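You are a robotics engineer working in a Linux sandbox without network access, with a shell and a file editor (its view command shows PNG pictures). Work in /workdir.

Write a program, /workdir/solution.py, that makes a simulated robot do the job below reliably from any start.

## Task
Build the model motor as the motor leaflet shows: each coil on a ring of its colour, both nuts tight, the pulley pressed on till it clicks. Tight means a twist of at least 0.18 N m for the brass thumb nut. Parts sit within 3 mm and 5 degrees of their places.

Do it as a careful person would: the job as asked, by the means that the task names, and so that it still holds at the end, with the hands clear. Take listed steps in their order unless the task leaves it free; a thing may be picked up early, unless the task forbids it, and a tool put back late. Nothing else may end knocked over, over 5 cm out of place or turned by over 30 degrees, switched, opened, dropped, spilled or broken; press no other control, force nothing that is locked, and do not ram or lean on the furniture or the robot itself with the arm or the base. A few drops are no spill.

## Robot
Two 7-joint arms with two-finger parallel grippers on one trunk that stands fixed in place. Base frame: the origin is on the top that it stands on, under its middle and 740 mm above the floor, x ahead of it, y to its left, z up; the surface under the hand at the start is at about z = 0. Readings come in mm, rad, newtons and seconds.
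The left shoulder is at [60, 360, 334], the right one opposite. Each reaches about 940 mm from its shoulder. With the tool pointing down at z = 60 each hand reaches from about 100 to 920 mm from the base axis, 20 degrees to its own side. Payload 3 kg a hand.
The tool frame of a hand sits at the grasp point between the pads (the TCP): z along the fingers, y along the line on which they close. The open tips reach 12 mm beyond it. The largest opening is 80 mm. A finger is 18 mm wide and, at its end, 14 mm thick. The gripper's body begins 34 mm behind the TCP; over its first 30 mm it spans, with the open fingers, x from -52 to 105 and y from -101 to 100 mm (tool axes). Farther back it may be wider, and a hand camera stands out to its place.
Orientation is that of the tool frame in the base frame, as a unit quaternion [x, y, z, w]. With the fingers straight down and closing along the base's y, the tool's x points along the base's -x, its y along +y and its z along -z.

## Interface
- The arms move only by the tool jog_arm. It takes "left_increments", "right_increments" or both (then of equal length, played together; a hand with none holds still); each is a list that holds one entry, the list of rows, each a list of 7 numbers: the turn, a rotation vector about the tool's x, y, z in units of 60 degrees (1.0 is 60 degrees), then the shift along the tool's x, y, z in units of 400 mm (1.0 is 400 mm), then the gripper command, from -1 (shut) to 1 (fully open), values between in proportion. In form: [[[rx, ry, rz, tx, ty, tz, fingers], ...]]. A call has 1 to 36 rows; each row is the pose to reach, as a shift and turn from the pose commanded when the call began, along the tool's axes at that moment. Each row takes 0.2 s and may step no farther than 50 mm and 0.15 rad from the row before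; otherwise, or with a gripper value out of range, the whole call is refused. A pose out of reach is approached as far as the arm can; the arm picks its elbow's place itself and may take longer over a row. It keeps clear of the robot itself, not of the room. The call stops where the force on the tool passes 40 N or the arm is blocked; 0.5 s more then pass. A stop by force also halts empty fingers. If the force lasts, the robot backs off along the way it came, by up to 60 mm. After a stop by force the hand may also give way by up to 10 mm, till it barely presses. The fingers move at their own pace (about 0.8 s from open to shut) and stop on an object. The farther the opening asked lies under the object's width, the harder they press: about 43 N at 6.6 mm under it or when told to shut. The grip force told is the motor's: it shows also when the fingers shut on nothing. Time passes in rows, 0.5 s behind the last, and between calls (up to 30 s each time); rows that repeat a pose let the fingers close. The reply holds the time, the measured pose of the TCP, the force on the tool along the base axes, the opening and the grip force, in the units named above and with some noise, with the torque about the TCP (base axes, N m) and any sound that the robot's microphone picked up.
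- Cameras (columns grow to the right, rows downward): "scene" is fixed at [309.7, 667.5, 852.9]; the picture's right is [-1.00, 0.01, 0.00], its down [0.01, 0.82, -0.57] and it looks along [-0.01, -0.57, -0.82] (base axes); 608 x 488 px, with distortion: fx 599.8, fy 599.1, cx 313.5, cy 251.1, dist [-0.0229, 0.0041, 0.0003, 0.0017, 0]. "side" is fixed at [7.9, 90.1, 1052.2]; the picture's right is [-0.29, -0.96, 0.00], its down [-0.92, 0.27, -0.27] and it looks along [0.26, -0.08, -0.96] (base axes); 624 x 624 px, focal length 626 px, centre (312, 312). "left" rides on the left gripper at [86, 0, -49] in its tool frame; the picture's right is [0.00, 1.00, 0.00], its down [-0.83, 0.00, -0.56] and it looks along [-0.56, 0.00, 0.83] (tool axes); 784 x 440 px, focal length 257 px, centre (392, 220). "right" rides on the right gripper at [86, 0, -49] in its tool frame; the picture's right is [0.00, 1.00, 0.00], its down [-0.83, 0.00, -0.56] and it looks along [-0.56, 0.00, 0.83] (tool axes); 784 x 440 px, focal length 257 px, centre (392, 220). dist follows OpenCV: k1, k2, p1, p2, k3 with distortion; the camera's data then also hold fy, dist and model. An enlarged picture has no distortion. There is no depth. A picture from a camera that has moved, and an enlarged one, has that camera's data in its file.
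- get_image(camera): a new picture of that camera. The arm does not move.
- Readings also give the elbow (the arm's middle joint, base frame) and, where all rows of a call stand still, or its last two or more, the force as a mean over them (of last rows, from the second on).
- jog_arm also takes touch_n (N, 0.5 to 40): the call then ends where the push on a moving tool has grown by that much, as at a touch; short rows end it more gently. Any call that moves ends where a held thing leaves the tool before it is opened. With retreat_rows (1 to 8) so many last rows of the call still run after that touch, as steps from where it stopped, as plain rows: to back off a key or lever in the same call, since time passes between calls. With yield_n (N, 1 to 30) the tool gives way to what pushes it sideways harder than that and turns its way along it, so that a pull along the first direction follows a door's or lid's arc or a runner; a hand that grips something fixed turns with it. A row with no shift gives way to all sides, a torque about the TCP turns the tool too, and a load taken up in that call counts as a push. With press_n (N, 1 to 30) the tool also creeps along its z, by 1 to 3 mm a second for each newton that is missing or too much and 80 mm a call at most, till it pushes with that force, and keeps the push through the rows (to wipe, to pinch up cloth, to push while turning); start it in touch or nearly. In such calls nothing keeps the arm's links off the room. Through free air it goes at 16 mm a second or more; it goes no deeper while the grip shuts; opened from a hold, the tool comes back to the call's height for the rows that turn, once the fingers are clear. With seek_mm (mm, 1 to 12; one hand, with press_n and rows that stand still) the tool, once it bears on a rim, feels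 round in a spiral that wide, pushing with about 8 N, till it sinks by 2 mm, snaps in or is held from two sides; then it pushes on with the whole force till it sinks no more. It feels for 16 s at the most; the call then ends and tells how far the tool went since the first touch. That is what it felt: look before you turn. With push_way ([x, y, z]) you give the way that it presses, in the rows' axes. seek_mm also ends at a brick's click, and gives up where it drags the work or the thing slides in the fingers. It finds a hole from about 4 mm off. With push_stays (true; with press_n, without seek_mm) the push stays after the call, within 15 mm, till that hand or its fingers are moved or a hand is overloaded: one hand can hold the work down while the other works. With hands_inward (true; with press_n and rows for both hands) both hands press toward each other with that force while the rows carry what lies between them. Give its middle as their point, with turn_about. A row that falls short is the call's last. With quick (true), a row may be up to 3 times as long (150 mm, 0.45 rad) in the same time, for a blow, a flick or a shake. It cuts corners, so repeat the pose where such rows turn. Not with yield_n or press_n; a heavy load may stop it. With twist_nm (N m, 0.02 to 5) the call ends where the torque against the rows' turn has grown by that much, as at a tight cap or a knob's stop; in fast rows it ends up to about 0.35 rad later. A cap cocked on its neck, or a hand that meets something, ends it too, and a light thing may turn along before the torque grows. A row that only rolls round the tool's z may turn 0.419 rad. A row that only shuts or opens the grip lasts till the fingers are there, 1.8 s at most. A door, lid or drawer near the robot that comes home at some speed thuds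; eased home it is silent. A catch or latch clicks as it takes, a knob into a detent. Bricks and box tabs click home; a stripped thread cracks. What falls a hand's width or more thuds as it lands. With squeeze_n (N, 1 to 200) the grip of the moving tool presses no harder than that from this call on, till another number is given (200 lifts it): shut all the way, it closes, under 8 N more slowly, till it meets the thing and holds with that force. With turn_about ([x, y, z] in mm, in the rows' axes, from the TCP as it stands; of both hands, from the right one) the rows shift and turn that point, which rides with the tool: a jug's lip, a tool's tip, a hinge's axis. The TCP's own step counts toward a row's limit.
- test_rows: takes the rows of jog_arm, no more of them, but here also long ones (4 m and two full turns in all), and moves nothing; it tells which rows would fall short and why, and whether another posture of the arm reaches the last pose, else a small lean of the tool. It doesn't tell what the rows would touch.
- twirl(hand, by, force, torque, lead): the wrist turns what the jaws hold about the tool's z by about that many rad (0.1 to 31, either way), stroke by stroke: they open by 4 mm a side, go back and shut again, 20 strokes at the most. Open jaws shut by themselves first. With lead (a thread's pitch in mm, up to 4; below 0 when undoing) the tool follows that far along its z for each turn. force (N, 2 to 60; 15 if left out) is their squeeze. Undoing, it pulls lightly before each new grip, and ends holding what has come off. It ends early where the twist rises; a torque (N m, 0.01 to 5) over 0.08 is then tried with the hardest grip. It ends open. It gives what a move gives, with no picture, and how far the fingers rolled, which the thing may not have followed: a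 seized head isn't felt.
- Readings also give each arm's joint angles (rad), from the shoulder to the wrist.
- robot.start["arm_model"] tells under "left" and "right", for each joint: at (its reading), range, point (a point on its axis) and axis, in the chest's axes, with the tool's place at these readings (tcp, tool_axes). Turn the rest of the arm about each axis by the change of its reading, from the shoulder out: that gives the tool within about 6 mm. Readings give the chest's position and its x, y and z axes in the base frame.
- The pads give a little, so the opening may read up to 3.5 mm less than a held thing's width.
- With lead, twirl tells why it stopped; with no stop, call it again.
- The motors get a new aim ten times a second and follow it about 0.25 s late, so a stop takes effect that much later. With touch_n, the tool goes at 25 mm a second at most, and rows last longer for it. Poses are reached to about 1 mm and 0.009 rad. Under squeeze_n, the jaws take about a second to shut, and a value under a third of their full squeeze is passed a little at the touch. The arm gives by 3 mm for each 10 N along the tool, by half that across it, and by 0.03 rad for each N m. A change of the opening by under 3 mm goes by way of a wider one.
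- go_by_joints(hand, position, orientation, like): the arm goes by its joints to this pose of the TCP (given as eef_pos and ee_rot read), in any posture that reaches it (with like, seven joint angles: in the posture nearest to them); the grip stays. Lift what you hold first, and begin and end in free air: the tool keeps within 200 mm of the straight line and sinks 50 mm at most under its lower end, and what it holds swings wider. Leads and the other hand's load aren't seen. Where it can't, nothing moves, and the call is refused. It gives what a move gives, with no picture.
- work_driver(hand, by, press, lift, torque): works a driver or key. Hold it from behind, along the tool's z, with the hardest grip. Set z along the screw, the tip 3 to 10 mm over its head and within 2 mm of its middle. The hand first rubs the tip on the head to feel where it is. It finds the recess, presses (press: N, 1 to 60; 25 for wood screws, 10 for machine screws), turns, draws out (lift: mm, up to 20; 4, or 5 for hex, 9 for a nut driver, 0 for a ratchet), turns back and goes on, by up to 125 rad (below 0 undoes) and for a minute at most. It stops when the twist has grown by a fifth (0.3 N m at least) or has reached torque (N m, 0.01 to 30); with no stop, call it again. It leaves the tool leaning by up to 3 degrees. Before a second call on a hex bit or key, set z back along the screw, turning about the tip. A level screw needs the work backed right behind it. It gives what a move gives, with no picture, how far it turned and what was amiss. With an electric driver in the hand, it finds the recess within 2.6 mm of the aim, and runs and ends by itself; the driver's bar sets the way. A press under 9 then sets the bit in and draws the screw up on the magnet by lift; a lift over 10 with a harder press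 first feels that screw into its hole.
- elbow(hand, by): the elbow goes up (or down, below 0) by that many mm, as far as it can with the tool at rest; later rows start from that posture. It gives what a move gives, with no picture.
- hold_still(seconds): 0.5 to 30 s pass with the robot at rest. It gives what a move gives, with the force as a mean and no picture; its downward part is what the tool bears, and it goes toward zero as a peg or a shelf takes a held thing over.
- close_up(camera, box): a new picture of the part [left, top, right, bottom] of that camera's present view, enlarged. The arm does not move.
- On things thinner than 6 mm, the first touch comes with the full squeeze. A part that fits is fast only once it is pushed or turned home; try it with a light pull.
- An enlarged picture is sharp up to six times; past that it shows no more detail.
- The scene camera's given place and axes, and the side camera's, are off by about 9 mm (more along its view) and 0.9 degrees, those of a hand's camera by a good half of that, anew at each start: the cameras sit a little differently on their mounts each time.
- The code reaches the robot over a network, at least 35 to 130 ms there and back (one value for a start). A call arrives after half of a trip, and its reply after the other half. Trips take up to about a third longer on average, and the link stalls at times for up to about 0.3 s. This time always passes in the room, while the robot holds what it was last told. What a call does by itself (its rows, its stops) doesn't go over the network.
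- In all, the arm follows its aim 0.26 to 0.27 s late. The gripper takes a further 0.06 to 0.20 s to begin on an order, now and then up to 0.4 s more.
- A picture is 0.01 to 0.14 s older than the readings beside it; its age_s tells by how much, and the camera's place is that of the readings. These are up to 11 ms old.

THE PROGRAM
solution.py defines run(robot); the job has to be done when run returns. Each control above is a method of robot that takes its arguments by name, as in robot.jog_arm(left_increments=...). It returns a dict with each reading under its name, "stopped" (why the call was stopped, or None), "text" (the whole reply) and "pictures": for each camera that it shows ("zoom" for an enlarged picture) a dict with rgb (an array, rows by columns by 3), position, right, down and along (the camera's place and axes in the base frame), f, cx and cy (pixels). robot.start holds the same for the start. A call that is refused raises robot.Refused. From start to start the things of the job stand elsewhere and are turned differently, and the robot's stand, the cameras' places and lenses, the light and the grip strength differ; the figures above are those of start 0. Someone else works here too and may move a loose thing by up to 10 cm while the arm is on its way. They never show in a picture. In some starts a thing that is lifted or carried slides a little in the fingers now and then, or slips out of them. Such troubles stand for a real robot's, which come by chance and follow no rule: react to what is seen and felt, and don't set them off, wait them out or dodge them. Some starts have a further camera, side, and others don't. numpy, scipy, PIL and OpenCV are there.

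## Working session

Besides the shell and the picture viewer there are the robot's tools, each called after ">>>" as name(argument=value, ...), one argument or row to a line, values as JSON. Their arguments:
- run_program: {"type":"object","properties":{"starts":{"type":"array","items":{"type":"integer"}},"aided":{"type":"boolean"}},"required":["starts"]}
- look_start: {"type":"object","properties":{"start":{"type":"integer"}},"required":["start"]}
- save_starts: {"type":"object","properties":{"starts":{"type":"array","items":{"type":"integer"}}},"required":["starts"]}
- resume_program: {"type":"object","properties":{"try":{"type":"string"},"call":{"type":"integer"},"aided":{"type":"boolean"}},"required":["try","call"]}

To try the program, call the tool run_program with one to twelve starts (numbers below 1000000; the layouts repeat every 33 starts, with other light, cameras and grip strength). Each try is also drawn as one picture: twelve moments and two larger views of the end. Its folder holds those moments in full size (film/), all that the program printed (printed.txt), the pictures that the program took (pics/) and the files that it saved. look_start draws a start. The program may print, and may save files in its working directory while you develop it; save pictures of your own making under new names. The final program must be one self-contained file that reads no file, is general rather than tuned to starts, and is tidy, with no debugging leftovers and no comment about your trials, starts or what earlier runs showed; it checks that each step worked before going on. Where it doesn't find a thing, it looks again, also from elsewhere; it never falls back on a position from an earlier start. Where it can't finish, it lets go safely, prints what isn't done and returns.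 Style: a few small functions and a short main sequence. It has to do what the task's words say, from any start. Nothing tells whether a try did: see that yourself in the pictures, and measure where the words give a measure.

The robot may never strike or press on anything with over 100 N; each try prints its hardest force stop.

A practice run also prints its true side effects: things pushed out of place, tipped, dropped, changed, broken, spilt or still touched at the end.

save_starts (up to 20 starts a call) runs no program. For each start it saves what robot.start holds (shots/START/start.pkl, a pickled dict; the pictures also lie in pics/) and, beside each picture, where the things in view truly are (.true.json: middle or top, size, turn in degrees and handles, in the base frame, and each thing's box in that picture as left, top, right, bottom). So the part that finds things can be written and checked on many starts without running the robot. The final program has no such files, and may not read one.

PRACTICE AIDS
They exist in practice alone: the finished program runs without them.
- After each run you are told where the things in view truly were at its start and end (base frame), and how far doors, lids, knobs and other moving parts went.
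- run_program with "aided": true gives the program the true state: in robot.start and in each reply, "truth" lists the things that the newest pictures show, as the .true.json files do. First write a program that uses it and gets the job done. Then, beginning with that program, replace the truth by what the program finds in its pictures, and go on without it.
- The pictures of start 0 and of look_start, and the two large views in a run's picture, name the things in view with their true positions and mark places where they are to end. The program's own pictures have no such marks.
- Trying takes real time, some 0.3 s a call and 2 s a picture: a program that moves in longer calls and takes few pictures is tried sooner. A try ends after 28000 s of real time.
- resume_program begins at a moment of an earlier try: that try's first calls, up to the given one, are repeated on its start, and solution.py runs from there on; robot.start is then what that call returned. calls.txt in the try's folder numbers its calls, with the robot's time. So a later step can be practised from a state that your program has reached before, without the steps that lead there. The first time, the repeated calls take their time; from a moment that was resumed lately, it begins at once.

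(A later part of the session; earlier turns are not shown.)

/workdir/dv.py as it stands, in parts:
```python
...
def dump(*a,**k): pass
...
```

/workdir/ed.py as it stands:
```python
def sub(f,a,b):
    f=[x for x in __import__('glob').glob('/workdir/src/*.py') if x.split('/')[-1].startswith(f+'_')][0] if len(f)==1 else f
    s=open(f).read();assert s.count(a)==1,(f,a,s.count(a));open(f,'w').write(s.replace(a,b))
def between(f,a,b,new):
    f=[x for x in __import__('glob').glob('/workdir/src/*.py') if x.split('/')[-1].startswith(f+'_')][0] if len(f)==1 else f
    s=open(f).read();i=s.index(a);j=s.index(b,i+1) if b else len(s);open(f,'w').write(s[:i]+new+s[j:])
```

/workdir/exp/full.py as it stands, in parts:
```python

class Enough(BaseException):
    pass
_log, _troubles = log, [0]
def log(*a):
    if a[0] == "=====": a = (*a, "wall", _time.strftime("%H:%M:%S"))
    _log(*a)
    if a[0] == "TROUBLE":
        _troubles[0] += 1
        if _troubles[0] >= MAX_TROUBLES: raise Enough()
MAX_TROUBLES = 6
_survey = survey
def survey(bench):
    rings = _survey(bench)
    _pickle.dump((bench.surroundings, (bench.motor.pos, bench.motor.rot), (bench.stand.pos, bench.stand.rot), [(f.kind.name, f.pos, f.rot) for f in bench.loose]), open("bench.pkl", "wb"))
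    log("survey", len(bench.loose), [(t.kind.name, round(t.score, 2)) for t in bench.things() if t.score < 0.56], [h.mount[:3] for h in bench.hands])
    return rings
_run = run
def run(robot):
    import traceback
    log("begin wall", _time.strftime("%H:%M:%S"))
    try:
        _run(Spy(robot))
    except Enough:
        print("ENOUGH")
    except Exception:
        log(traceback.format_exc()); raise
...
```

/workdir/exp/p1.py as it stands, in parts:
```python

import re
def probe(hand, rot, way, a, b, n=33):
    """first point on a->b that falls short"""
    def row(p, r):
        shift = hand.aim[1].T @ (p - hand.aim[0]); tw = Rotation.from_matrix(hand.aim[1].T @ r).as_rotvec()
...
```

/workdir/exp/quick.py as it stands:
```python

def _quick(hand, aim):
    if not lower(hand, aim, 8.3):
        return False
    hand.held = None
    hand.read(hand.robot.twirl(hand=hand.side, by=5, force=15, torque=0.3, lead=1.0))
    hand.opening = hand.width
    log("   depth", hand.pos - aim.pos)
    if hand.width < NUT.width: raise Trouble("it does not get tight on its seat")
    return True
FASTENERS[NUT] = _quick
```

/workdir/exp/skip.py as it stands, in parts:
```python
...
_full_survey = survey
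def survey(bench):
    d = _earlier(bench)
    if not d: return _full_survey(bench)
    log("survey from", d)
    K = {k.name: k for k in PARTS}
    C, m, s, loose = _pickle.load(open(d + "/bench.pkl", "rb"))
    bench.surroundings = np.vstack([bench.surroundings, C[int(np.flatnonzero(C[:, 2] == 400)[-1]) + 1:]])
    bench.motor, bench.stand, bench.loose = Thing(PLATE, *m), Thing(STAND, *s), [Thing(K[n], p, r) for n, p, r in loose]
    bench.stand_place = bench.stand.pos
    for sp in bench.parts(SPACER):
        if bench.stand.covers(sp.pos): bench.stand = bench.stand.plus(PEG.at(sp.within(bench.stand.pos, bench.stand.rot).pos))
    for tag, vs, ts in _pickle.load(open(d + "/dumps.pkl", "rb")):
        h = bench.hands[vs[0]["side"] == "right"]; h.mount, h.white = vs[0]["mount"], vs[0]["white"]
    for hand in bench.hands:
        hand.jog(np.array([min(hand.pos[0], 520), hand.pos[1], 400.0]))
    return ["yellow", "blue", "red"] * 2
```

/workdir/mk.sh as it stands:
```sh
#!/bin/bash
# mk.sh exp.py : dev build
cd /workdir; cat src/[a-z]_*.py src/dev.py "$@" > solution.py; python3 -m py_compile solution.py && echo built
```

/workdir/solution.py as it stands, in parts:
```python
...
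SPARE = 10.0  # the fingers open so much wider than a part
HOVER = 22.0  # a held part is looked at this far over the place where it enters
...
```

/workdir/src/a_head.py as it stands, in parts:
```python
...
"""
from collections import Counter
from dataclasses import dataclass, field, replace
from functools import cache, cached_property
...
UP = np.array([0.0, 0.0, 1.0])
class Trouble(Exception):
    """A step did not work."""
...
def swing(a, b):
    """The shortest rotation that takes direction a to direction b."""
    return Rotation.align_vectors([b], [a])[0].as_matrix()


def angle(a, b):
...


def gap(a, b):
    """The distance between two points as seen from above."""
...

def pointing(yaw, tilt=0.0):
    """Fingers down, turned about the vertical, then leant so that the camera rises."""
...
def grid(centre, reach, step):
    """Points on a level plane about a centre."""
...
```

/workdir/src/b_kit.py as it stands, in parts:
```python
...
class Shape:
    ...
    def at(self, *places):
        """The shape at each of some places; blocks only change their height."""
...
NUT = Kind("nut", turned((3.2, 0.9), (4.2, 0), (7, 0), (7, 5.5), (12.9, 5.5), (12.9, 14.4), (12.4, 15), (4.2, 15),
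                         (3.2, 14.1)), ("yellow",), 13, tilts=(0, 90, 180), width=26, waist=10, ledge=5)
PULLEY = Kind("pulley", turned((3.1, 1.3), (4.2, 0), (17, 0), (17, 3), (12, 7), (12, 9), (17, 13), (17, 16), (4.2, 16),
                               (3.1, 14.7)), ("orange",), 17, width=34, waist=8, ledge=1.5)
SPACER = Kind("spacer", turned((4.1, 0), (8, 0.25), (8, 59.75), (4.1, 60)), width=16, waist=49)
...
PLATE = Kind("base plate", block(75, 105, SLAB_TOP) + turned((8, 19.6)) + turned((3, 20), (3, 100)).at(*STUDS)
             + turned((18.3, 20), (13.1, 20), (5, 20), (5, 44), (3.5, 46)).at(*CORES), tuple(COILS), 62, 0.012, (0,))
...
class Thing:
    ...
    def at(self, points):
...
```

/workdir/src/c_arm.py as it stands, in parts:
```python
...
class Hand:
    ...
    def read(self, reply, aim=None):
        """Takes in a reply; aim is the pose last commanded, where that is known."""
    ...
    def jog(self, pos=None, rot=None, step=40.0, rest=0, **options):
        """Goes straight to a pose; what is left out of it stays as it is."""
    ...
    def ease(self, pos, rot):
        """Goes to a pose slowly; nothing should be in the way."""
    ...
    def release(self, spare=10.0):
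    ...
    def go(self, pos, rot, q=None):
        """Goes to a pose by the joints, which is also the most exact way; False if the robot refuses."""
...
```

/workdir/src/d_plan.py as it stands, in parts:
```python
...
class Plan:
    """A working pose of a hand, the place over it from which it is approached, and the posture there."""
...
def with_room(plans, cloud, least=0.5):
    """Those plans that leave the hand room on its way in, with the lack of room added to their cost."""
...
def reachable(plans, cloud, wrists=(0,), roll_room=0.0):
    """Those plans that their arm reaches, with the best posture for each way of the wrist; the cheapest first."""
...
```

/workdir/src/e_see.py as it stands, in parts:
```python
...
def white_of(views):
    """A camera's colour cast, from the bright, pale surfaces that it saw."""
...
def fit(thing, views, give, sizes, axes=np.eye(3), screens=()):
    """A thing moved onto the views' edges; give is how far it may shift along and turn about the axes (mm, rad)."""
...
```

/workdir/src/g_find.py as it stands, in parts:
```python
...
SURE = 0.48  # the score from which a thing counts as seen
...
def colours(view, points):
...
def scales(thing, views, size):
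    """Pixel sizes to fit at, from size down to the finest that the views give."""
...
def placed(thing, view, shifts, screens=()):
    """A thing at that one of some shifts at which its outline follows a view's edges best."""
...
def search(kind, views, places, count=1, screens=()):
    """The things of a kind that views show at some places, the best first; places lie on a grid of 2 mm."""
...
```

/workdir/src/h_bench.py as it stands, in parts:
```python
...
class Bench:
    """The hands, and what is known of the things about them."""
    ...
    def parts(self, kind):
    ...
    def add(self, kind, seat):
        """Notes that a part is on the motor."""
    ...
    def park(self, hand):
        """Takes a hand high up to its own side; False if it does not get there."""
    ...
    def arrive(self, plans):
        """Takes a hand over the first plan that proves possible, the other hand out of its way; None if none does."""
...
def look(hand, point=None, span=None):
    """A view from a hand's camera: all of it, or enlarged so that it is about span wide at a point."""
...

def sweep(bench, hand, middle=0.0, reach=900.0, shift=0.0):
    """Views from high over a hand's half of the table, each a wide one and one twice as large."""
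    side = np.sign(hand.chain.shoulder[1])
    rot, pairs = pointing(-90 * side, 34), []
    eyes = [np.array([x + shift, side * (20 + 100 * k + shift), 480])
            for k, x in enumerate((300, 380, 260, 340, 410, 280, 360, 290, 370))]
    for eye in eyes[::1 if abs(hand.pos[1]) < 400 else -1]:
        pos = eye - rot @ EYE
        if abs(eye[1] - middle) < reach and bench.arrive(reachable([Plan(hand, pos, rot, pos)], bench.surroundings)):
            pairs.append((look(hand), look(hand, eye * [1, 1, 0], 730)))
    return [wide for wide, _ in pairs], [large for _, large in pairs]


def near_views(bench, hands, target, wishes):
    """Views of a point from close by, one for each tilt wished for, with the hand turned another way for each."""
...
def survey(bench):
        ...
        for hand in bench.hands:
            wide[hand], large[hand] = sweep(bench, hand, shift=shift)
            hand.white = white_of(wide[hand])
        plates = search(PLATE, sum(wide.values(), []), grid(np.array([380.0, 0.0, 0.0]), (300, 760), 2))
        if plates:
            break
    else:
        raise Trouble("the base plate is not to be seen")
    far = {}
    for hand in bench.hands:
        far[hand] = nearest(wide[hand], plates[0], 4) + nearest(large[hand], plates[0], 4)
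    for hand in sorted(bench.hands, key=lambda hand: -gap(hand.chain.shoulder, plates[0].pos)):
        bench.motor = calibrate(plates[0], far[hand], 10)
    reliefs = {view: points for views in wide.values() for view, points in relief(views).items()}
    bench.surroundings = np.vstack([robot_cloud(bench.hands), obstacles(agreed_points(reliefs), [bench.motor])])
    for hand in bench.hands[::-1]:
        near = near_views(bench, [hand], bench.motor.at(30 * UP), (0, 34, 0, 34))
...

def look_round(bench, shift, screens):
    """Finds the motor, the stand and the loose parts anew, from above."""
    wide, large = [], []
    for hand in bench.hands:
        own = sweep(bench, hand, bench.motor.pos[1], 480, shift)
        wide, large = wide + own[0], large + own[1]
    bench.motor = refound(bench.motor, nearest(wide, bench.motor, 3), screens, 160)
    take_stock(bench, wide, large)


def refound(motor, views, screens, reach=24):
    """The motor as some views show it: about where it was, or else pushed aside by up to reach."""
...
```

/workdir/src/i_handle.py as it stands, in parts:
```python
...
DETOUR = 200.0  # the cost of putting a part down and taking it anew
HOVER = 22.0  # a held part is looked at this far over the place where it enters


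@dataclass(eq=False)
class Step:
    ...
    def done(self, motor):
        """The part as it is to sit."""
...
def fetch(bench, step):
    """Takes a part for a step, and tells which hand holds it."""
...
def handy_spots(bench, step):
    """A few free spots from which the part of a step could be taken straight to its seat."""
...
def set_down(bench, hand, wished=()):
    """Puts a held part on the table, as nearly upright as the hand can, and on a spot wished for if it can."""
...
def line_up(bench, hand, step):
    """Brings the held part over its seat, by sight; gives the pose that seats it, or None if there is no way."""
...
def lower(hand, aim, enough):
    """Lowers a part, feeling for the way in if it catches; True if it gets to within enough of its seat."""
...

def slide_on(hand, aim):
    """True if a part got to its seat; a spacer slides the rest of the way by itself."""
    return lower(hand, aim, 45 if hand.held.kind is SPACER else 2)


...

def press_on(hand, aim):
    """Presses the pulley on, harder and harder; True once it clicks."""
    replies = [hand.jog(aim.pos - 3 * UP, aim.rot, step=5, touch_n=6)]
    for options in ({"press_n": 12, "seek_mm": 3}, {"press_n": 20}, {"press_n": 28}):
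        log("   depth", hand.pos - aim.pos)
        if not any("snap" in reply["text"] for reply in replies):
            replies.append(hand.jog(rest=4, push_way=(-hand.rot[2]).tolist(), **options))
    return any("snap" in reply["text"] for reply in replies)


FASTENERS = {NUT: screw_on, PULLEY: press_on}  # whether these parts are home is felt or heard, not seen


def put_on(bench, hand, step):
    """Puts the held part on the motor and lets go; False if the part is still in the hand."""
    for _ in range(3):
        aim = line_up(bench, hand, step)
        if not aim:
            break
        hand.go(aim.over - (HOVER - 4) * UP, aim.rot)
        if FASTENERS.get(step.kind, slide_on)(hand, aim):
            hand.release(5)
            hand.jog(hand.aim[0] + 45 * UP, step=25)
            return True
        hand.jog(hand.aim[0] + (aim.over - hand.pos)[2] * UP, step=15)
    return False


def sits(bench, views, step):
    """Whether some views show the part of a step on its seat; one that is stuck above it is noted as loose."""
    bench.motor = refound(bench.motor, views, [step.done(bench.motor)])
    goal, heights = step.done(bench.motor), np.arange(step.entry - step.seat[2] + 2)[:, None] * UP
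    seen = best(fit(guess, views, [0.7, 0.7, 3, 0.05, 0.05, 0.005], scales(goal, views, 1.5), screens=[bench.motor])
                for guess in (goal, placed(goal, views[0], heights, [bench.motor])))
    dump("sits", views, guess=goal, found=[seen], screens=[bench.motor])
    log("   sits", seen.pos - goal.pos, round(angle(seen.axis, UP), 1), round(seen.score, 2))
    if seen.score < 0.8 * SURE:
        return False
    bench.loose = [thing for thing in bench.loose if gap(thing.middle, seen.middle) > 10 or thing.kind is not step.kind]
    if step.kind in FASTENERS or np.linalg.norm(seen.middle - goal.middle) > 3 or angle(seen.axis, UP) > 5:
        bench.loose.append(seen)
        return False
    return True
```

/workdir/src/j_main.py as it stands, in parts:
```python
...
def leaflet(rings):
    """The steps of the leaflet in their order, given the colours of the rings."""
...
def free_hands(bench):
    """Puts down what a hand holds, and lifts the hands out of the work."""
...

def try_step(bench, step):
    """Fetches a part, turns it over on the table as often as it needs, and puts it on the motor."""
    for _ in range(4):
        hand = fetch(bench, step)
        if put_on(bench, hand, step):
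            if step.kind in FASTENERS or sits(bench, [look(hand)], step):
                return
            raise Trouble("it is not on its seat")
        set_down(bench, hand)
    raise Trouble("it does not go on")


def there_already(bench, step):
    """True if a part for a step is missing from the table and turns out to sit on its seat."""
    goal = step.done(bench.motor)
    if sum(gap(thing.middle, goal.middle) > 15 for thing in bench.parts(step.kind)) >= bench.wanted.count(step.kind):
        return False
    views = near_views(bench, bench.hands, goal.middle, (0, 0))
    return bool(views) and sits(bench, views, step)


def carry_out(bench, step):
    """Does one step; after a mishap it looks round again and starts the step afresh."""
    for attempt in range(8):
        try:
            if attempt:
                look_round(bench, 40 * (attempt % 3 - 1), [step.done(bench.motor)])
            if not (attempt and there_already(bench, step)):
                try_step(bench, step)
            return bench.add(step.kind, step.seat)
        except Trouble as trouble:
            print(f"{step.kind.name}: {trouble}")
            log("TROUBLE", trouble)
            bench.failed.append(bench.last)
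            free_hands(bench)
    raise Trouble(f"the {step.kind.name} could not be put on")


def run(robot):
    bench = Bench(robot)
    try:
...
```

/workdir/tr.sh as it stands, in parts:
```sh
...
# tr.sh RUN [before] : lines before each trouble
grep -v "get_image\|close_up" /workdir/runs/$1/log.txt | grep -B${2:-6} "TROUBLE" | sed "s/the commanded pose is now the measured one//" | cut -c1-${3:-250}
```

```bash
cd /workdir && python3 - <<'E'
from ed import *
between('i','def slide_on(','def press_on(','''def tighten(bench, hand, step):
    """Turns the nut between the fingers down its stud until it is tight."""
    hand.held = None
    for _ in range(8):
        reply = hand.read(hand.robot.twirl(hand=hand.side, by=31, force=15, torque=0.3, lead=1.0))
        hand.opening = hand.width
        log("   depth", hand.pos - step.done(bench.motor).at(NUT_GRIP), round(angle(hand.rot[:, 2], -UP), 1))
        slipping = re.search(r"slip, at about (\\d+\\.\\d+)", reply["text"])
        if hand.width < NUT.width:
            break
        if "rose to the torque" in reply["text"] or slipping and float(slipping[1]) >= 0.24:
            return
        bench.motor = refound(bench.motor, [look(hand)], [step.done(bench.motor)])
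        log("   motor", bench.motor.pos, round(bench.motor.score, 2))
        hand.go(step.done(bench.motor).at(NUT_GRIP), swing(hand.rot[:, 2], -UP) @ hand.rot)  # twirling makes it wander
    raise Trouble("it does not get tight")


def tighten_anew(bench, step):
    """Takes a hand to a nut that is on its stud already, and tightens it."""
    pos, cloud = step.done(bench.motor).at(NUT_GRIP), bench.cloud()
    plans = [Plan(hand, pos, pointing(yaw), pos + 45 * UP, opening=NUT.width + SPARE)
             for hand in bench.hands for yaw in range(0, 360, 15)]
    plan = bench.arrive(reachable(with_room(plans, cloud), cloud, (0, 1, -1), 0.15))
    if not plan:
        raise Trouble("no hand gets at it")
    plan.hand.ease(plan.pos, plan.rot)
    tighten(bench, plan.hand, step)
    plan.hand.jog(plan.over)


''')
between('i','FASTENERS = ',None,'''def put_on(bench, hand, step):
    """Puts the held part on the motor and lets go; False if the part is still in the hand."""
    for _ in range(3):
        aim = line_up(bench, hand, step)
        if not aim:
            break
        hand.go(aim.over - (HOVER - 4) * UP, aim.rot)
        if press_on(hand, aim) if step.kind is PULLEY else lower(hand, aim, SHORT.get(step.kind, 2)):
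            if step.kind is NUT:
                tighten(bench, hand, step)
            hand.release(5)
            hand.jog(hand.aim[0] + 45 * UP, step=25)
            return True
        hand.jog(hand.aim[0] + (aim.over - hand.pos)[2] * UP, step=15)
    return False


def sits(bench, views, step, within=3.0):
    """Whether some views show the part of a step on its seat; one that is stuck above it is noted as loose."""
    bench.motor = refound(bench.motor, views, [step.done(bench.motor)])
    goal, heights = step.done(bench.motor), np.arange(step.entry - step.seat[2] + 2)[:, None] * UP
    seated, stuck = (fit(guess, views, [0.7, 0.7, 0.7, lean, lean, 0.005], scales(goal, views, 1.5), screens=[bench.motor])
                     for guess, lean in ((goal, 0.02), (placed(goal, views[0], heights, [bench.motor]), 0.05)))
    seen = stuck if stuck.score > seated.score + 0.1 else seated
    dump("sits", views, guess=goal, found=[seen], screens=[bench.motor])
    log("   sits", seen.pos - goal.pos, round(angle(seen.axis, UP), 1), round(seated.score, 2), round(stuck.score, 2))
    if seen.score < 0.8 * SURE:
        return False
    bench.loose = [thing for thing in bench.loose if gap(thing.middle, seen.middle) > 10 or thing.kind is not step.kind]
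    if np.linalg.norm(seen.middle - goal.middle) >= within or angle(seen.axis, UP) > 5:
        bench.loose.append(seen)
        return False
    return True
''')
sub('i','''HOVER = 22.0  # a held part is looked at this far over the place where it enters
''','''HOVER = 22.0  # a held part is looked at this far over the place where it enters
SHORT = {SPACER: 45.0, NUT: 8.3}  # so far over their seats these parts are on their studs, to slide or be turned down
NUT_GRIP = 18.5 * UP  # the TCP over a nut's seat while it turns the nut
''')
sub('a','from collections import Counter\n','import re\nfrom collections import Counter\nfrom contextlib import suppress\n')
between('j','def try_step(',None,'''def try_step(bench, step):
    """Fetches a part, turns it over on the table as often as it needs, and puts it on the motor."""
    for _ in range(4):
        hand = fetch(bench, step)
        if put_on(bench, hand, step):
            if step.kind is PULLEY or sits(bench, [look(hand)], step):
                return
            raise Trouble("it is not on its seat")
        set_down(bench, hand, handy_spots(bench, step))
    raise Trouble("it does not go on")


def there_already(bench, step):
    """True if a part for a step is missing from the table and turns out to be on its seat, a nut on its thread."""
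    goal = step.done(bench.motor)
    if sum(gap(thing.middle, goal.middle) > 15 for thing in bench.parts(step.kind)) >= bench.wanted.count(step.kind):
        return False
    views = near_views(bench, bench.hands, goal.middle, (0, 0))
    return bool(views) and sits(bench, views, step, {NUT: 7.5, PULLEY: 0.0}.get(step.kind, 3.0))


def carry_out(bench, attempt, step):
    """Does one step; after a mishap it first looks round again."""
    if attempt:
        look_round(bench, attempt, [step.done(bench.motor)])
    if not (attempt and there_already(bench, step)):
        try_step(bench, step)
    elif step.kind is NUT:
        tighten_anew(bench, step)
    bench.add(step.kind, step.seat)


def withdraw(bench, attempt):
    free_hands(bench)
    if not all([bench.park(hand) for hand in bench.hands]):
        raise Trouble("an arm does not get away")


def persist(bench, name, action, *details):
    """Tries an action until it works; after each mishap the hands are freed."""
    for attempt in range(8):
        try:
            if attempt:
                free_hands(bench)
            return action(bench, attempt, *details)
        except (Trouble, bench.hands[0].robot.Refused, ValueError, IndexError, cv2.error) as trouble:
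            print(f"{name}, attempt {attempt + 1}: {trouble}")
            log("TROUBLE", trouble, "" if isinstance(trouble, Trouble) else __import__("traceback").format_exc())
            bench.failed += [bench.last] if bench.last else []
    raise Trouble(f"{name} did not work")


def run(robot):
    bench = Bench(robot)
    try:
        for step in leaflet(persist(bench, "looking over the table", survey)):
            log("=====", step.kind.name, robot.n)
            persist(bench, f"putting on the {step.kind.name}", carry_out, step)
        print("The motor is built.")
    except Trouble as trouble:
        print(f"Stopped: {trouble}. Not on the motor: {', '.join(kind.name for kind in bench.wanted)}.")
    with suppress(Trouble):
        persist(bench, "clearing the hands", withdraw)
''')
between('h','def survey(bench):','    far = {}','''def survey(bench, attempt):
    """Finds the base plate, fits the cameras to it, finds the parts and maps all else; gives the rings' colours."""
    bench.motor = bench.stand = None
    wide, large = {}, {}
    for hand in bench.hands:
        hand.jog(np.array([min(hand.pos[0], 520), hand.pos[1], 400.0]))
    for hand in bench.hands:
        wide[hand], large[hand] = sweep(bench, hand, attempt)
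        hand.mount, hand.white = np.zeros(6), white_of(wide[hand])
    plates = search(PLATE, sum(wide.values(), []), grid(np.array([380.0, 0.0, 0.0]), (300, 760), 2))
    if not plates:
        raise Trouble("the base plate is not to be seen")
''')
sub('h','''def sweep(bench, hand, middle=0.0, reach=900.0, shift=0.0):
    """Views from high over a hand's half of the table, each a wide one and one twice as large."""
    side = np.sign(hand.chain.shoulder[1])''','''def sweep(bench, hand, attempt, middle=0.0, reach=900.0):
    """Wide and enlarged views from high over a hand's half of the table; each attempt takes them from elsewhere."""
    side, shift = np.sign(hand.chain.shoulder[1]), (0, 40, -40)[attempt % 3]''')
sub('h','def look_round(bench, shift, screens):','def look_round(bench, attempt, screens):')
sub('h','own = sweep(bench, hand, bench.motor.pos[1], 480, shift)','own = sweep(bench, hand, attempt - 1, bench.motor.pos[1], 480)')
sub('exp/full.py','''def survey(bench):
    rings = _survey(bench)''','''def survey(bench, attempt):
    rings = _survey(bench, attempt)''')
sub('exp/skip.py','def survey(bench):','def survey(bench, attempt):')
sub('exp/skip.py','_full_survey(bench)','_full_survey(bench, attempt)')
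open('exp/quick.py','w').write('''
def tighten(bench, hand, step):
    hand.held = None
    hand.read(hand.robot.twirl(hand=hand.side, by=5, force=15, torque=0.3, lead=1.0))
    hand.opening = hand.width
    if hand.width < NUT.width: raise Trouble("it does not get tight")
_sits = sits
def sits(bench, views, step, within=3.0):
    return _sits(bench, views, step, 7.5 if step.kind is NUT else within)
''')
E
./mk.sh exp/full.py; for r in runs/02[589]_*; do grep -v "get_image\|close_up\|test " $r/log.txt | grep -B3 "TROUBLE it slipped" | sed "s/F\[.*\] T[-0-9.]* / /;s/the commanded pose is now the measured one//" | cut -c1-170; done
```

```text
built
  #422 t564.6 jog_arm l [  7.5   0.  -13. ] {'touch_n': 8} -> [463.5, 279.0, 32.0]  w31.8 g28.1  
  #423 t566.7 jog_arm l [ 37.5   0.  -65. ]  -> [463.5, 280.6, 108.0]  w31.8 g28.5  
  #425 t568.9 go_by_joints l   -> [415.3, 145.5, 124.6]  w0.0 g19.9 dq 0.18 ['stopped (left hand): the held thing left the tool; ']
TROUBLE it slipped out of the fingers
  #421 t601.0 jog_arm l [ 11.1   0.  -10. ] {'touch_n': 8} -> [435.8, 285.7, 31.6]  w31.9 g37.9  
  #422 t602.7 jog_arm l [ 55.7   0.  -50.2]  -> [436.8, 286.3, 105.8]  w31.9 g37.8  
  #424 t605.3 go_by_joints l   -> [379.3, 120.0, 130.5]  w0.0 g29.9 dq 0.06 ['stopped (left hand): the held thing left the tool; ']
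TROUBLE it slipped out of the fingers
  #501 t665.8 jog_arm l [  0.   0. -15.] {'touch_n': 8} -> [470.7, 349.9, 35.9]  w22.4 g32.4  
  #502 t667.2 jog_arm l [  0.   0. -75.]  -> [470.2, 350.5, 110.8]  w22.4 g32.1  
  #504 t669.4 go_by_joints l   -> [389.1, 103.5, 146.3]  w0.0 g24.1 dq 0.46 ['stopped (left hand): the held thing left the tool; ']
TROUBLE it slipped out of the fingers
  #362 t434.2 jog_arm l [-19.4   0.  -72.4]  -> [498.6, -85.2, 113.0]  w22.3 g35.1  
  #364 t435.9 go_by_joints l   -> [498.7, -85.1, 199.3]  w22.3 g34.8 dq 0.00 
  #365 t438.1 go_by_joints l   -> [434.9, -250.3, 199.5]  w0.2 g23.4 dq 0.03 ['heard: thud', 'stopped (left hand): the held thing left the tool; ']
TROUBLE it slipped out of the fingers
--
  #621 t740.4 go_by_joints l   -> [368.4, -417.0, 198.8]  w22.3 g35.0 dq 0.03 
  #621 go_by_joints left REFUSED it found no way there; nothing moved [ 266. -419.   67.] [1.12, 1.12, 0.27, 1.07, -0.06, 0.79, -0.84]
  #623 t743.4 go_by_joints l   -> [400.8, -333.9, 175.7]  w0.0 g26.9 dq 0.00 ['heard: thud']
TROUBLE it slipped out of the fingers
--
  #716 t852.7 go_by_joints r   -> [458.9, -284.9, 259.8]  w22.6 g35.2 dq 0.03 
  #717 t854.2 go_by_joints r   -> [478.7, -183.3, 260.0]  w22.6 g35.3 dq 0.04 
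  #718 t855.7 go_by_joints r   -> [498.9, -81.3, 260.5]  w0.0 g24.3 dq 0.12 ['heard: thud']
TROUBLE it slipped out of the fingers
  #146 t148.7 jog_arm l [0. 0. 0.]  -> [172.4, -249.8, 23.9]  w23.2 g31.9  
  #147 t149.9 jog_arm l [ -3.9   0.  -14.5] {'touch_n': 8} -> [173.2, -249.8, 38.3]  w0.3 g24.2  
  #148 t150.7 jog_arm l [-19.4   0.  -72.4]  -> [173.4, -250.3, 39.3]  w0.3 g24.0  ['stopped in row 1 (left hand): the held thing left the tool; ']
TROUBLE it slipped out of the fingers
--
  #467 t531.6 jog_arm l [0. 0. 0.]  -> [386.1, -358.1, 87.5]  w8.0 g31.8  
  #468 t533.0 jog_arm l [  0.   0. -15.] {'touch_n': 8} -> [385.7, -357.4, 103.7]  w8.0 g31.6  
  #469 t534.5 jog_arm l [  0.   0. -75.]  -> [384.3, -357.9, 179.4]  w0.0 g25.5  
TROUBLE it slipped out of the fingers
  #672 t833.0 jog_arm r [0. 0. 0.]  -> [190.8, 91.8, 24.4]  w29.4 g22.7  
  #673 t834.2 jog_arm r [  0.   0. -15.] {'touch_n': 8} -> [189.5, 92.6, 39.4]  w29.4 g23.3  
  #674 t835.7 jog_arm r [  0.   0. -75.]  -> [191.1, 92.3, 113.5]  w14.0 g0.0  
TROUBLE it slipped out of the fingers
  #277 t319.7 jog_arm l [ 19.4   0.  -72.4]  -> [342.8, 113.3, 115.1]  w28.5 g38.6  
  #279 t320.8 go_by_joints l   -> [370.4, 113.2, 115.7]  w28.5 g38.7 dq 0.00 
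  #280 t322.9 go_by_joints l   -> [372.0, -18.3, 95.8]  w0.1 g30.3 dq 0.08 ['heard: thud', 'stopped (left hand): the held thing left the tool; ']
TROUBLE it slipped out of the fingers
```

```bash
cd /workdir && sed -i 's/MAX_TROUBLES = 6/MAX_TROUBLES = 7/' exp/full.py && ./mk.sh exp/full.py exp/skip.py && (python3 -m pyflakes solution.py 2>&1 | head) ; cat > exp/undef.py <<'E'
import ast,builtins,sys,symtable
src=open(sys.argv[1]).read();top=symtable.symtable(src,'s','exec');G={s.get_name() for s in top.get_symbols() if s.is_assigned() or s.is_imported() or s.is_namespace()}
used=set()
def walk(t):
    for s in t.get_symbols():
        if s.is_referenced() and (s.is_global() or t is top):
            used.add(s.get_name())
            if s.get_name() not in G and not hasattr(builtins,s.get_name()): print('undefined',s.get_name(),'in',t.get_name())
    for c in t.get_children(): walk(c)
walk(top);print('unused',G-used)
E
python3 exp/undef.py solution.py
```

```text
built
python3.13: No module named pyflakes
unused set()
```

>>> run_program(
  starts=[200,208,209,170,184,187],
)

```text
start 200: the program ran to its end; ended at 1474 s after 770 calls; force stops 0; side effects: none; picture: runs/032_start200/film.png
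truly, at the start (base frame, mm): red coil middle [376.0, 216.0, 12.0], turned 5.0 degrees; yellow coil middle [454.0, -118.0, 12.0], turned -53.0 degrees; blue coil middle [110.0, -27.0, 12.0], turned 0.0 degrees; red coil middle [48.0, 113.0, 12.0], turned -40.0 degrees; yellow coil middle [260.0, 116.0, 12.0], turned 131.0 degrees; blue coil middle [136.0, 51.0, 12.0], turned 82.0 degrees; spacer tube middle [300.0, -415.0, 50.0], turned -80.0 degrees; spacer tube middle [393.0, -260.0, 50.0], turned -80.0 degrees; bronze bush middle [231.0, -276.0, 9.0], turned -4.0 degrees; magnet rotor middle [388.0, -359.0, 56.0], turned -80.0 degrees; bearing bridge middle [452.0, 93.0, 5.0], turned -101.0 degrees; bronze bush middle [174.0, -250.0, 9.0], turned 32.0 degrees; brass thumb nut middle [295.0, 213.0, 8.0], turned -24.0 degrees; brass thumb nut middle [162.0, 302.0, 8.0], turned 172.0 degrees; belt pulley middle [276.0, 285.0, 8.0], turned 82.0 degrees; motor leaflet middle [609.0, -120.0, 133.0], turned -90.0 degrees
truly, at the end (base frame, mm): red coil middle [291.0, -32.0, 32.0], turned -26.0 degrees; yellow coil middle [269.0, -70.0, 32.0], turned -25.0 degrees; blue coil middle [290.0, -109.0, 32.0], turned 89.0 degrees; red coil middle [334.0, -109.0, 32.0], turned -116.0 degrees; yellow coil middle [357.0, -71.0, 32.0], turned -3.0 degrees; blue coil middle [335.0, -33.0, 32.0], turned -8.0 degrees; spacer tube middle [311.0, -156.0, 50.0], turned -160.0 degrees; spacer tube middle [314.0, 16.0, 50.0], turned -9.0 degrees; bronze bush middle [312.0, -71.0, 21.0], turned -47.0 degrees; magnet rotor middle [312.0, -71.0, 66.0], turned -65.0 degrees; bearing bridge middle [312.0, -70.0, 85.0], turned -91.0 degrees; bronze bush middle [313.0, -70.0, 91.0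], turned -76.0 degrees; brass thumb nut middle [314.0, 16.0, 97.0], turned -68.0 degrees; brass thumb nut middle [311.0, -156.0, 97.0], turned -90.0 degrees; belt pulley middle [312.0, -71.0, 114.0], turned 21.0 degrees; blue knurled nut middle [175.0, -854.0, 91.0], turned -90.0 degrees
putting on the bush, attempt 1: it slipped out of the fingers
putting on the blue coil, attempt 1: it slipped out of the fingers
putting on the nut, attempt 1: it is no longer where it was
The motor is built.

start 208: the program ran to its end; ended at 1772 s after 816 calls; force stops 0; side effects: none; picture: runs/032_start208/film.png
truly, at the start (base frame, mm): red coil middle [132.0, 172.0, 12.0], turned 40.0 degrees; yellow coil middle [172.0, 376.0, 12.0], turned 97.0 degrees; blue coil middle [441.0, -64.0, 12.0], turned 15.0 degrees; red coil middle [312.0, 243.0, 12.0], turned -101.0 degrees; yellow coil middle [133.0, 267.0, 12.0], turned -112.0 degrees; blue coil middle [190.0, 92.0, 12.0], turned -98.0 degrees; spacer tube middle [219.0, -253.0, 50.0], turned -88.0 degrees; spacer tube middle [331.0, -112.0, 50.0], turned -88.0 degrees; bronze bush middle [145.0, -74.0, 9.0], turned 171.0 degrees; magnet rotor middle [313.0, -209.0, 56.0], turned -88.0 degrees; bearing bridge middle [442.0, 274.0, 5.0], turned -90.0 degrees; bronze bush middle [448.0, -200.0, 9.0], turned 93.0 degrees; brass thumb nut middle [306.0, 349.0, 8.0], turned 28.0 degrees; brass thumb nut middle [389.0, 315.0, 8.0], turned -119.0 degrees; belt pulley middle [224.0, 432.0, 8.0], turned -44.0 degrees; plug-in link middle [370.0, 531.0, 30.0], turned 90.0 degrees
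truly, at the end (base frame, mm): red coil middle [288.0, 108.0, 32.0], turned 50.0 degrees; yellow coil middle [263.0, 73.0, 32.0], turned -77.0 degrees; blue coil middle [331.0, 104.0, 32.0], turned 16.0 degrees; red coil middle [324.0, 29.0, 32.0], turned -122.0 degrees; yellow coil middle [349.0, 64.0, 32.0], turned -43.0 degrees; blue coil middle [281.0, 33.0, 32.0], turned -127.0 degrees; spacer tube middle [297.0, -17.0, 50.0], turned -35.0 degrees; spacer tube middle [314.0, 154.0, 50.0], turned -73.0 degrees; bronze bush middle [306.0, 69.0, 91.0], turned -167.0 degrees; magnet rotor middle [306.0, 69.0, 66.0], turned -78.0 degrees; bearing bridge middle [306.0, 68.0, 85.0], turned 84.0 degrees; bronze bush middle [306.0, 69.0, 21.0], turned 129.0 degrees; brass thumb nut middle [297.0, -17.0, 97.0], turned -83.0 degrees; brass thumb nut middle [315.0, 154.0, 97.0], turned 119.0 degrees; belt pulley middle [306.0, 69.0, 114.0], turned 40.0 degrees; blue knurled nut middle [175.0, -796.0, 91.0], turned -90.0 degrees
truly, parts that move: press lever turns from 0 (shut) to 90 (open) degrees: -0 at the start, -0 to -0 on the way, -0 at the end
putting on the bush, attempt 1: it is no longer where it was
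putting on the yellow coil, attempt 1: it is not on its seat
putting on the bridge, attempt 1: it slipped out of the fingers
putting on the nut, attempt 1: it does not get tight
putting on the nut, attempt 2: no hand gets at it
The motor is built.

start 209: the program ran to its end; ended at 1096 s after 552 calls; force stops 0; side effects: none; picture: runs/032_start209/film.png
truly, at the start (base frame, mm): red coil middle [178.0, 230.0, 12.0], turned -140.0 degrees; yellow coil middle [53.0, -69.0, 12.0], turned 15.0 degrees; blue coil middle [137.0, 40.0, 12.0], turned -169.0 degrees; red coil middle [19.0, 237.0, 12.0], turned 1.0 degrees; yellow coil middle [205.0, 169.0, 12.0], turned 47.0 degrees; blue coil middle [153.0, -74.0, 12.0], turned -110.0 degrees; spacer tube middle [240.0, -309.0, 50.0], turned -86.0 degrees; spacer tube middle [349.0, -166.0, 50.0], turned -86.0 degrees; bronze bush middle [197.0, -400.0, 9.0], turned -71.0 degrees; magnet rotor middle [398.0, -372.0, 52.0], turned -174.0 degrees; bearing bridge middle [345.0, 254.0, 5.0], turned -95.0 degrees; bronze bush middle [403.0, -98.0, 9.0], turned 155.0 degrees; brass thumb nut middle [445.0, 235.0, 8.0], turned -3.0 degrees; brass thumb nut middle [396.0, 73.0, 8.0], turned -5.0 degrees; belt pulley middle [4.0, 126.0, 8.0], turned 169.0 degrees; press lever middle [834.0, -97.0, 337.0], turned to -0.0 degrees (shut 0.0, open 90.0)
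truly, at the end (base frame, mm): red coil middle [242.0, 18.0, 32.0], turned -51.0 degrees; yellow coil middle [220.0, -20.0, 32.0], turned 105.0 degrees; blue coil middle [242.0, -59.0, 32.0], turned 28.0 degrees; red coil middle [286.0, -58.0, 32.0], turned 85.0 degrees; yellow coil middle [308.0, -20.0, 32.0], turned -73.0 degrees; blue coil middle [286.0, 18.0, 32.0], turned -140.0 degrees; spacer tube middle [263.0, -106.0, 50.0], turned -131.0 degrees; spacer tube middle [265.0, 66.0, 50.0], turned -26.0 degrees; bronze bush middle [265.0, -20.0, 91.0], turned -176.0 degrees; magnet rotor middle [265.0, -20.0, 66.0], turned -161.0 degrees; bearing bridge middle [265.0, -20.0, 85.0], turned -91.0 degrees; bronze bush middle [264.0, -20.0, 21.0], turned 110.0 degrees; brass thumb nut middle [264.0, 66.0, 97.0], turned -28.0 degrees; brass thumb nut middle [263.0, -106.0, 97.0], turned -34.0 degrees; belt pulley middle [265.0, -20.0, 114.0], turned -147.0 degrees; blue knurled nut middle [125.0, -804.0, 91.0], turned -90.0 degrees
truly, parts that move: press lever turns from 0 (shut) to 90 (open) degrees: -0 at the start, -0 to -0 on the way, -0 at the end
putting on the nut, attempt 1: it does not get tight
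The motor is built.

start 170: the program ran to its end; ended at 1581 s after 652 calls; force stops 0; side effects: none; picture: runs/032_start170/film.png
truly, at the start (base frame, mm): red coil middle [330.0, 235.0, 12.0], turned -82.0 degrees; yellow coil middle [91.0, 165.0, 12.0], turned -67.0 degrees; blue coil middle [67.0, 80.0, 12.0], turned -117.0 degrees; red coil middle [144.0, 150.0, 12.0], turned 102.0 degrees; yellow coil middle [134.0, -8.0, 12.0], turned 67.0 degrees; blue coil middle [206.0, 216.0, 12.0], turned -129.0 degrees; spacer tube middle [232.0, -301.0, 50.0], turned -99.0 degrees; spacer tube middle [369.0, -184.0, 50.0], turned -99.0 degrees; bronze bush middle [199.0, -354.0, 12.0], turned 173.0 degrees; magnet rotor middle [408.0, -332.0, 52.0], turned -141.0 degrees; bearing bridge middle [558.0, 321.0, 5.0], turned 39.0 degrees; bronze bush middle [157.0, -139.0, 9.0], turned -90.0 degrees; brass thumb nut middle [194.0, -92.0, 8.0], turned -8.0 degrees; brass thumb nut middle [230.0, 382.0, 8.0], turned 169.0 degrees; belt pulley middle [435.0, 133.0, 8.0], turned 149.0 degrees; motor leaflet middle [580.0, -17.0, 133.0], turned -91.0 degrees
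truly, at the end (base frame, mm): red coil middle [287.0, 76.0, 32.0], turned 7.0 degrees; yellow coil middle [264.0, 39.0, 32.0], turned -125.0 degrees; blue coil middle [285.0, 1.0, 32.0], turned 149.0 degrees; red coil middle [328.0, -1.0, 32.0], turned 87.0 degrees; yellow coil middle [351.0, 36.0, 32.0], turned 79.0 degrees; blue coil middle [330.0, 75.0, 32.0], turned -152.0 degrees; spacer tube middle [304.0, -48.0, 50.0], turned -130.0 degrees; spacer tube middle [310.0, 123.0, 50.0], turned -130.0 degrees; bronze bush middle [308.0, 38.0, 91.0], turned -94.0 degrees; magnet rotor middle [308.0, 37.0, 66.0], turned -97.0 degrees; bearing bridge middle [307.0, 38.0, 85.0], turned 88.0 degrees; bronze bush middle [308.0, 37.0, 21.0], turned -47.0 degrees; brass thumb nut middle [310.0, 124.0, 97.0], turned -2.0 degrees; brass thumb nut middle [304.0, -48.0, 97.0], turned -172.0 degrees; belt pulley middle [308.0, 37.0, 114.0], turned 177.0 degrees; blue knurled nut middle [175.0, -754.0, 91.0], turned -90.0 degrees
truly, parts that move: dynamo trainer load dial turns from 0 (shut) to 100 (open) degrees: 0 at the start, 0 to 0 on the way, 0 at the end
putting on the bush, attempt 1: no hand gets at it
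putting on the bush, attempt 2: there is nowhere to put it down
putting a part down: there is nowhere to put it down
The motor is built.

start 184: the program ran to its end; ended at 1533 s after 832 calls; force stops 0; side effects: none; picture: runs/032_start184/film.png
truly, at the start (base frame, mm): red coil middle [362.0, 401.0, 12.0], turned 123.0 degrees; yellow coil middle [82.0, 502.0, 12.0], turned 119.0 degrees; blue coil middle [435.0, 162.0, 12.0], turned -72.0 degrees; red coil middle [284.0, 450.0, 12.0], turned 168.0 degrees; yellow coil middle [218.0, 458.0, 12.0], turned -110.0 degrees; blue coil middle [388.0, 486.0, 12.0], turned -174.0 degrees; spacer tube middle [237.0, -49.0, 50.0], turned -91.0 degrees; spacer tube middle [358.0, 84.0, 50.0], turned -91.0 degrees; bronze bush middle [175.0, -91.0, 9.0], turned 35.0 degrees; magnet rotor middle [349.0, -198.0, 52.0], turned 69.0 degrees; bearing bridge middle [354.0, 576.0, 5.0], turned -165.0 degrees; bronze bush middle [149.0, 106.0, 9.0], turned -40.0 degrees; brass thumb nut middle [429.0, 334.0, 8.0], turned -133.0 degrees; brass thumb nut middle [180.0, 285.0, 8.0], turned 146.0 degrees; belt pulley middle [179.0, 370.0, 8.0], turned 78.0 degrees; motor leaflet middle [576.0, 227.0, 133.0], turned -90.0 degrees
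truly, at the end (base frame, mm): red coil middle [292.0, 268.0, 32.0], turned 138.0 degrees; yellow coil middle [270.0, 231.0, 32.0], turned -105.0 degrees; blue coil middle [336.0, 269.0, 32.0], turned -71.0 degrees; red coil middle [336.0, 193.0, 32.0], turned 169.0 degrees; yellow coil middle [358.0, 231.0, 32.0], turned -108.0 degrees; blue coil middle [292.0, 192.0, 32.0], turned 139.0 degrees; spacer tube middle [315.0, 145.0, 50.0], turned -138.0 degrees; spacer tube middle [314.0, 317.0, 50.0], turned 89.0 degrees; bronze bush middle [314.0, 230.0, 91.0], turned 170.0 degrees; magnet rotor middle [314.0, 230.0, 66.0], turned 101.0 degrees; bearing bridge middle [314.0, 230.0, 85.0], turned 90.0 degrees; bronze bush middle [314.0, 231.0, 21.0], turned -23.0 degrees; brass thumb nut middle [313.0, 317.0, 97.0], turned 111.0 degrees; brass thumb nut middle [180.0, 285.0, 8.0], turned 146.0 degrees; belt pulley middle [179.0, 370.0, 8.0], turned 78.0 degrees; plug-in capacitor middle [260.0, 749.0, 30.0], turned -90.0 degrees
putting on the yellow coil, attempt 1: there is nowhere to put it down
putting a part down: there is nowhere to put it down
putting on the nut, attempt 1: no hand gets at it
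putting on the nut, attempt 2: no hand gets at it
putting on the nut, attempt 3: no hand gets at it
putting on the nut, attempt 4: no hand gets at it
putting on the nut, attempt 5: no hand gets at it
putting on the nut, attempt 6: no hand gets at it
ENOUGH

start 187: the program ran to its end; ended at 1721 s after 1022 calls; force stops 0; side effects: none; picture: runs/032_start187/film.png
truly, at the start (base frame, mm): red coil middle [140.0, -65.0, 12.0], turned -44.0 degrees; yellow coil middle [135.0, -517.0, 12.0], turned -63.0 degrees; blue coil middle [305.0, -198.0, 12.0], turned -33.0 degrees; red coil middle [351.0, -53.0, 12.0], turned 127.0 degrees; yellow coil middle [279.0, -122.0, 12.0], turned -137.0 degrees; blue coil middle [18.0, -228.0, 12.0], turned 145.0 degrees; spacer tube middle [224.0, -761.0, 50.0], turned -93.0 degrees; spacer tube middle [349.0, -632.0, 50.0], turned -93.0 degrees; bronze bush middle [369.0, -432.0, 9.0], turned 58.0 degrees; magnet rotor middle [40.0, -625.0, 52.0], turned 102.0 degrees; bearing bridge middle [389.0, -232.0, 5.0], turned -90.0 degrees; bronze bush middle [417.0, -486.0, 12.0], turned -115.0 degrees; brass thumb nut middle [71.0, -194.0, 8.0], turned 89.0 degrees; brass thumb nut middle [383.0, -470.0, 8.0], turned 75.0 degrees; belt pulley middle [231.0, -258.0, 8.0], turned -84.0 degrees; dynamo trainer load dial middle [803.0, -180.0, 103.0], turned to 0.0 degrees (shut 0.0, open 100.0)
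truly, at the end (base frame, mm): red coil middle [507.0, -37.0, 15.0], turned -7.0 degrees; yellow coil middle [135.0, -517.0, 12.0], turned -63.0 degrees; blue coil middle [305.0, -198.0, 12.0], turned -33.0 degrees; red coil middle [413.0, -55.0, 12.0], turned -135.0 degrees; yellow coil middle [279.0, -122.0, 12.0], turned -137.0 degrees; blue coil middle [18.0, -228.0, 12.0], turned 145.0 degrees; spacer tube middle [224.0, -761.0, 50.0], turned -93.0 degrees; spacer tube middle [349.0, -632.0, 50.0], turned -93.0 degrees; bronze bush middle [265.0, -420.0, 21.0], turned 58.0 degrees; magnet rotor middle [40.0, -625.0, 52.0], turned 102.0 degrees; bearing bridge middle [389.0, -232.0, 5.0], turned -90.0 degrees; bronze bush middle [417.0, -486.0, 12.0], turned -115.0 degrees; brass thumb nut middle [71.0, -194.0, 8.0], turned 89.0 degrees; brass thumb nut middle [383.0, -470.0, 8.0], turned 75.0 degrees; belt pulley middle [231.0, -258.0, 8.0], turned -84.0 degrees; plug-in link middle [320.0, 31.0, 30.0], turned 90.0 degrees
truly, parts that move: dynamo trainer load dial turns from 0 (shut) to 100 (open) degrees: 0 at the start, 0 to 0 on the way, 0 at the end
putting on the red coil, attempt 1: it slipped out of the fingers
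putting on the red coil, attempt 2: it does not go on
putting on the red coil, attempt 3: it slipped out of the fingers
putting on the red coil, attempt 4: it does not go on
putting on the red coil, attempt 5: it does not go on
putting on the red coil, attempt 6: it does not go on
putting on the red coil, attempt 7: it does not go on
ENOUGH
```

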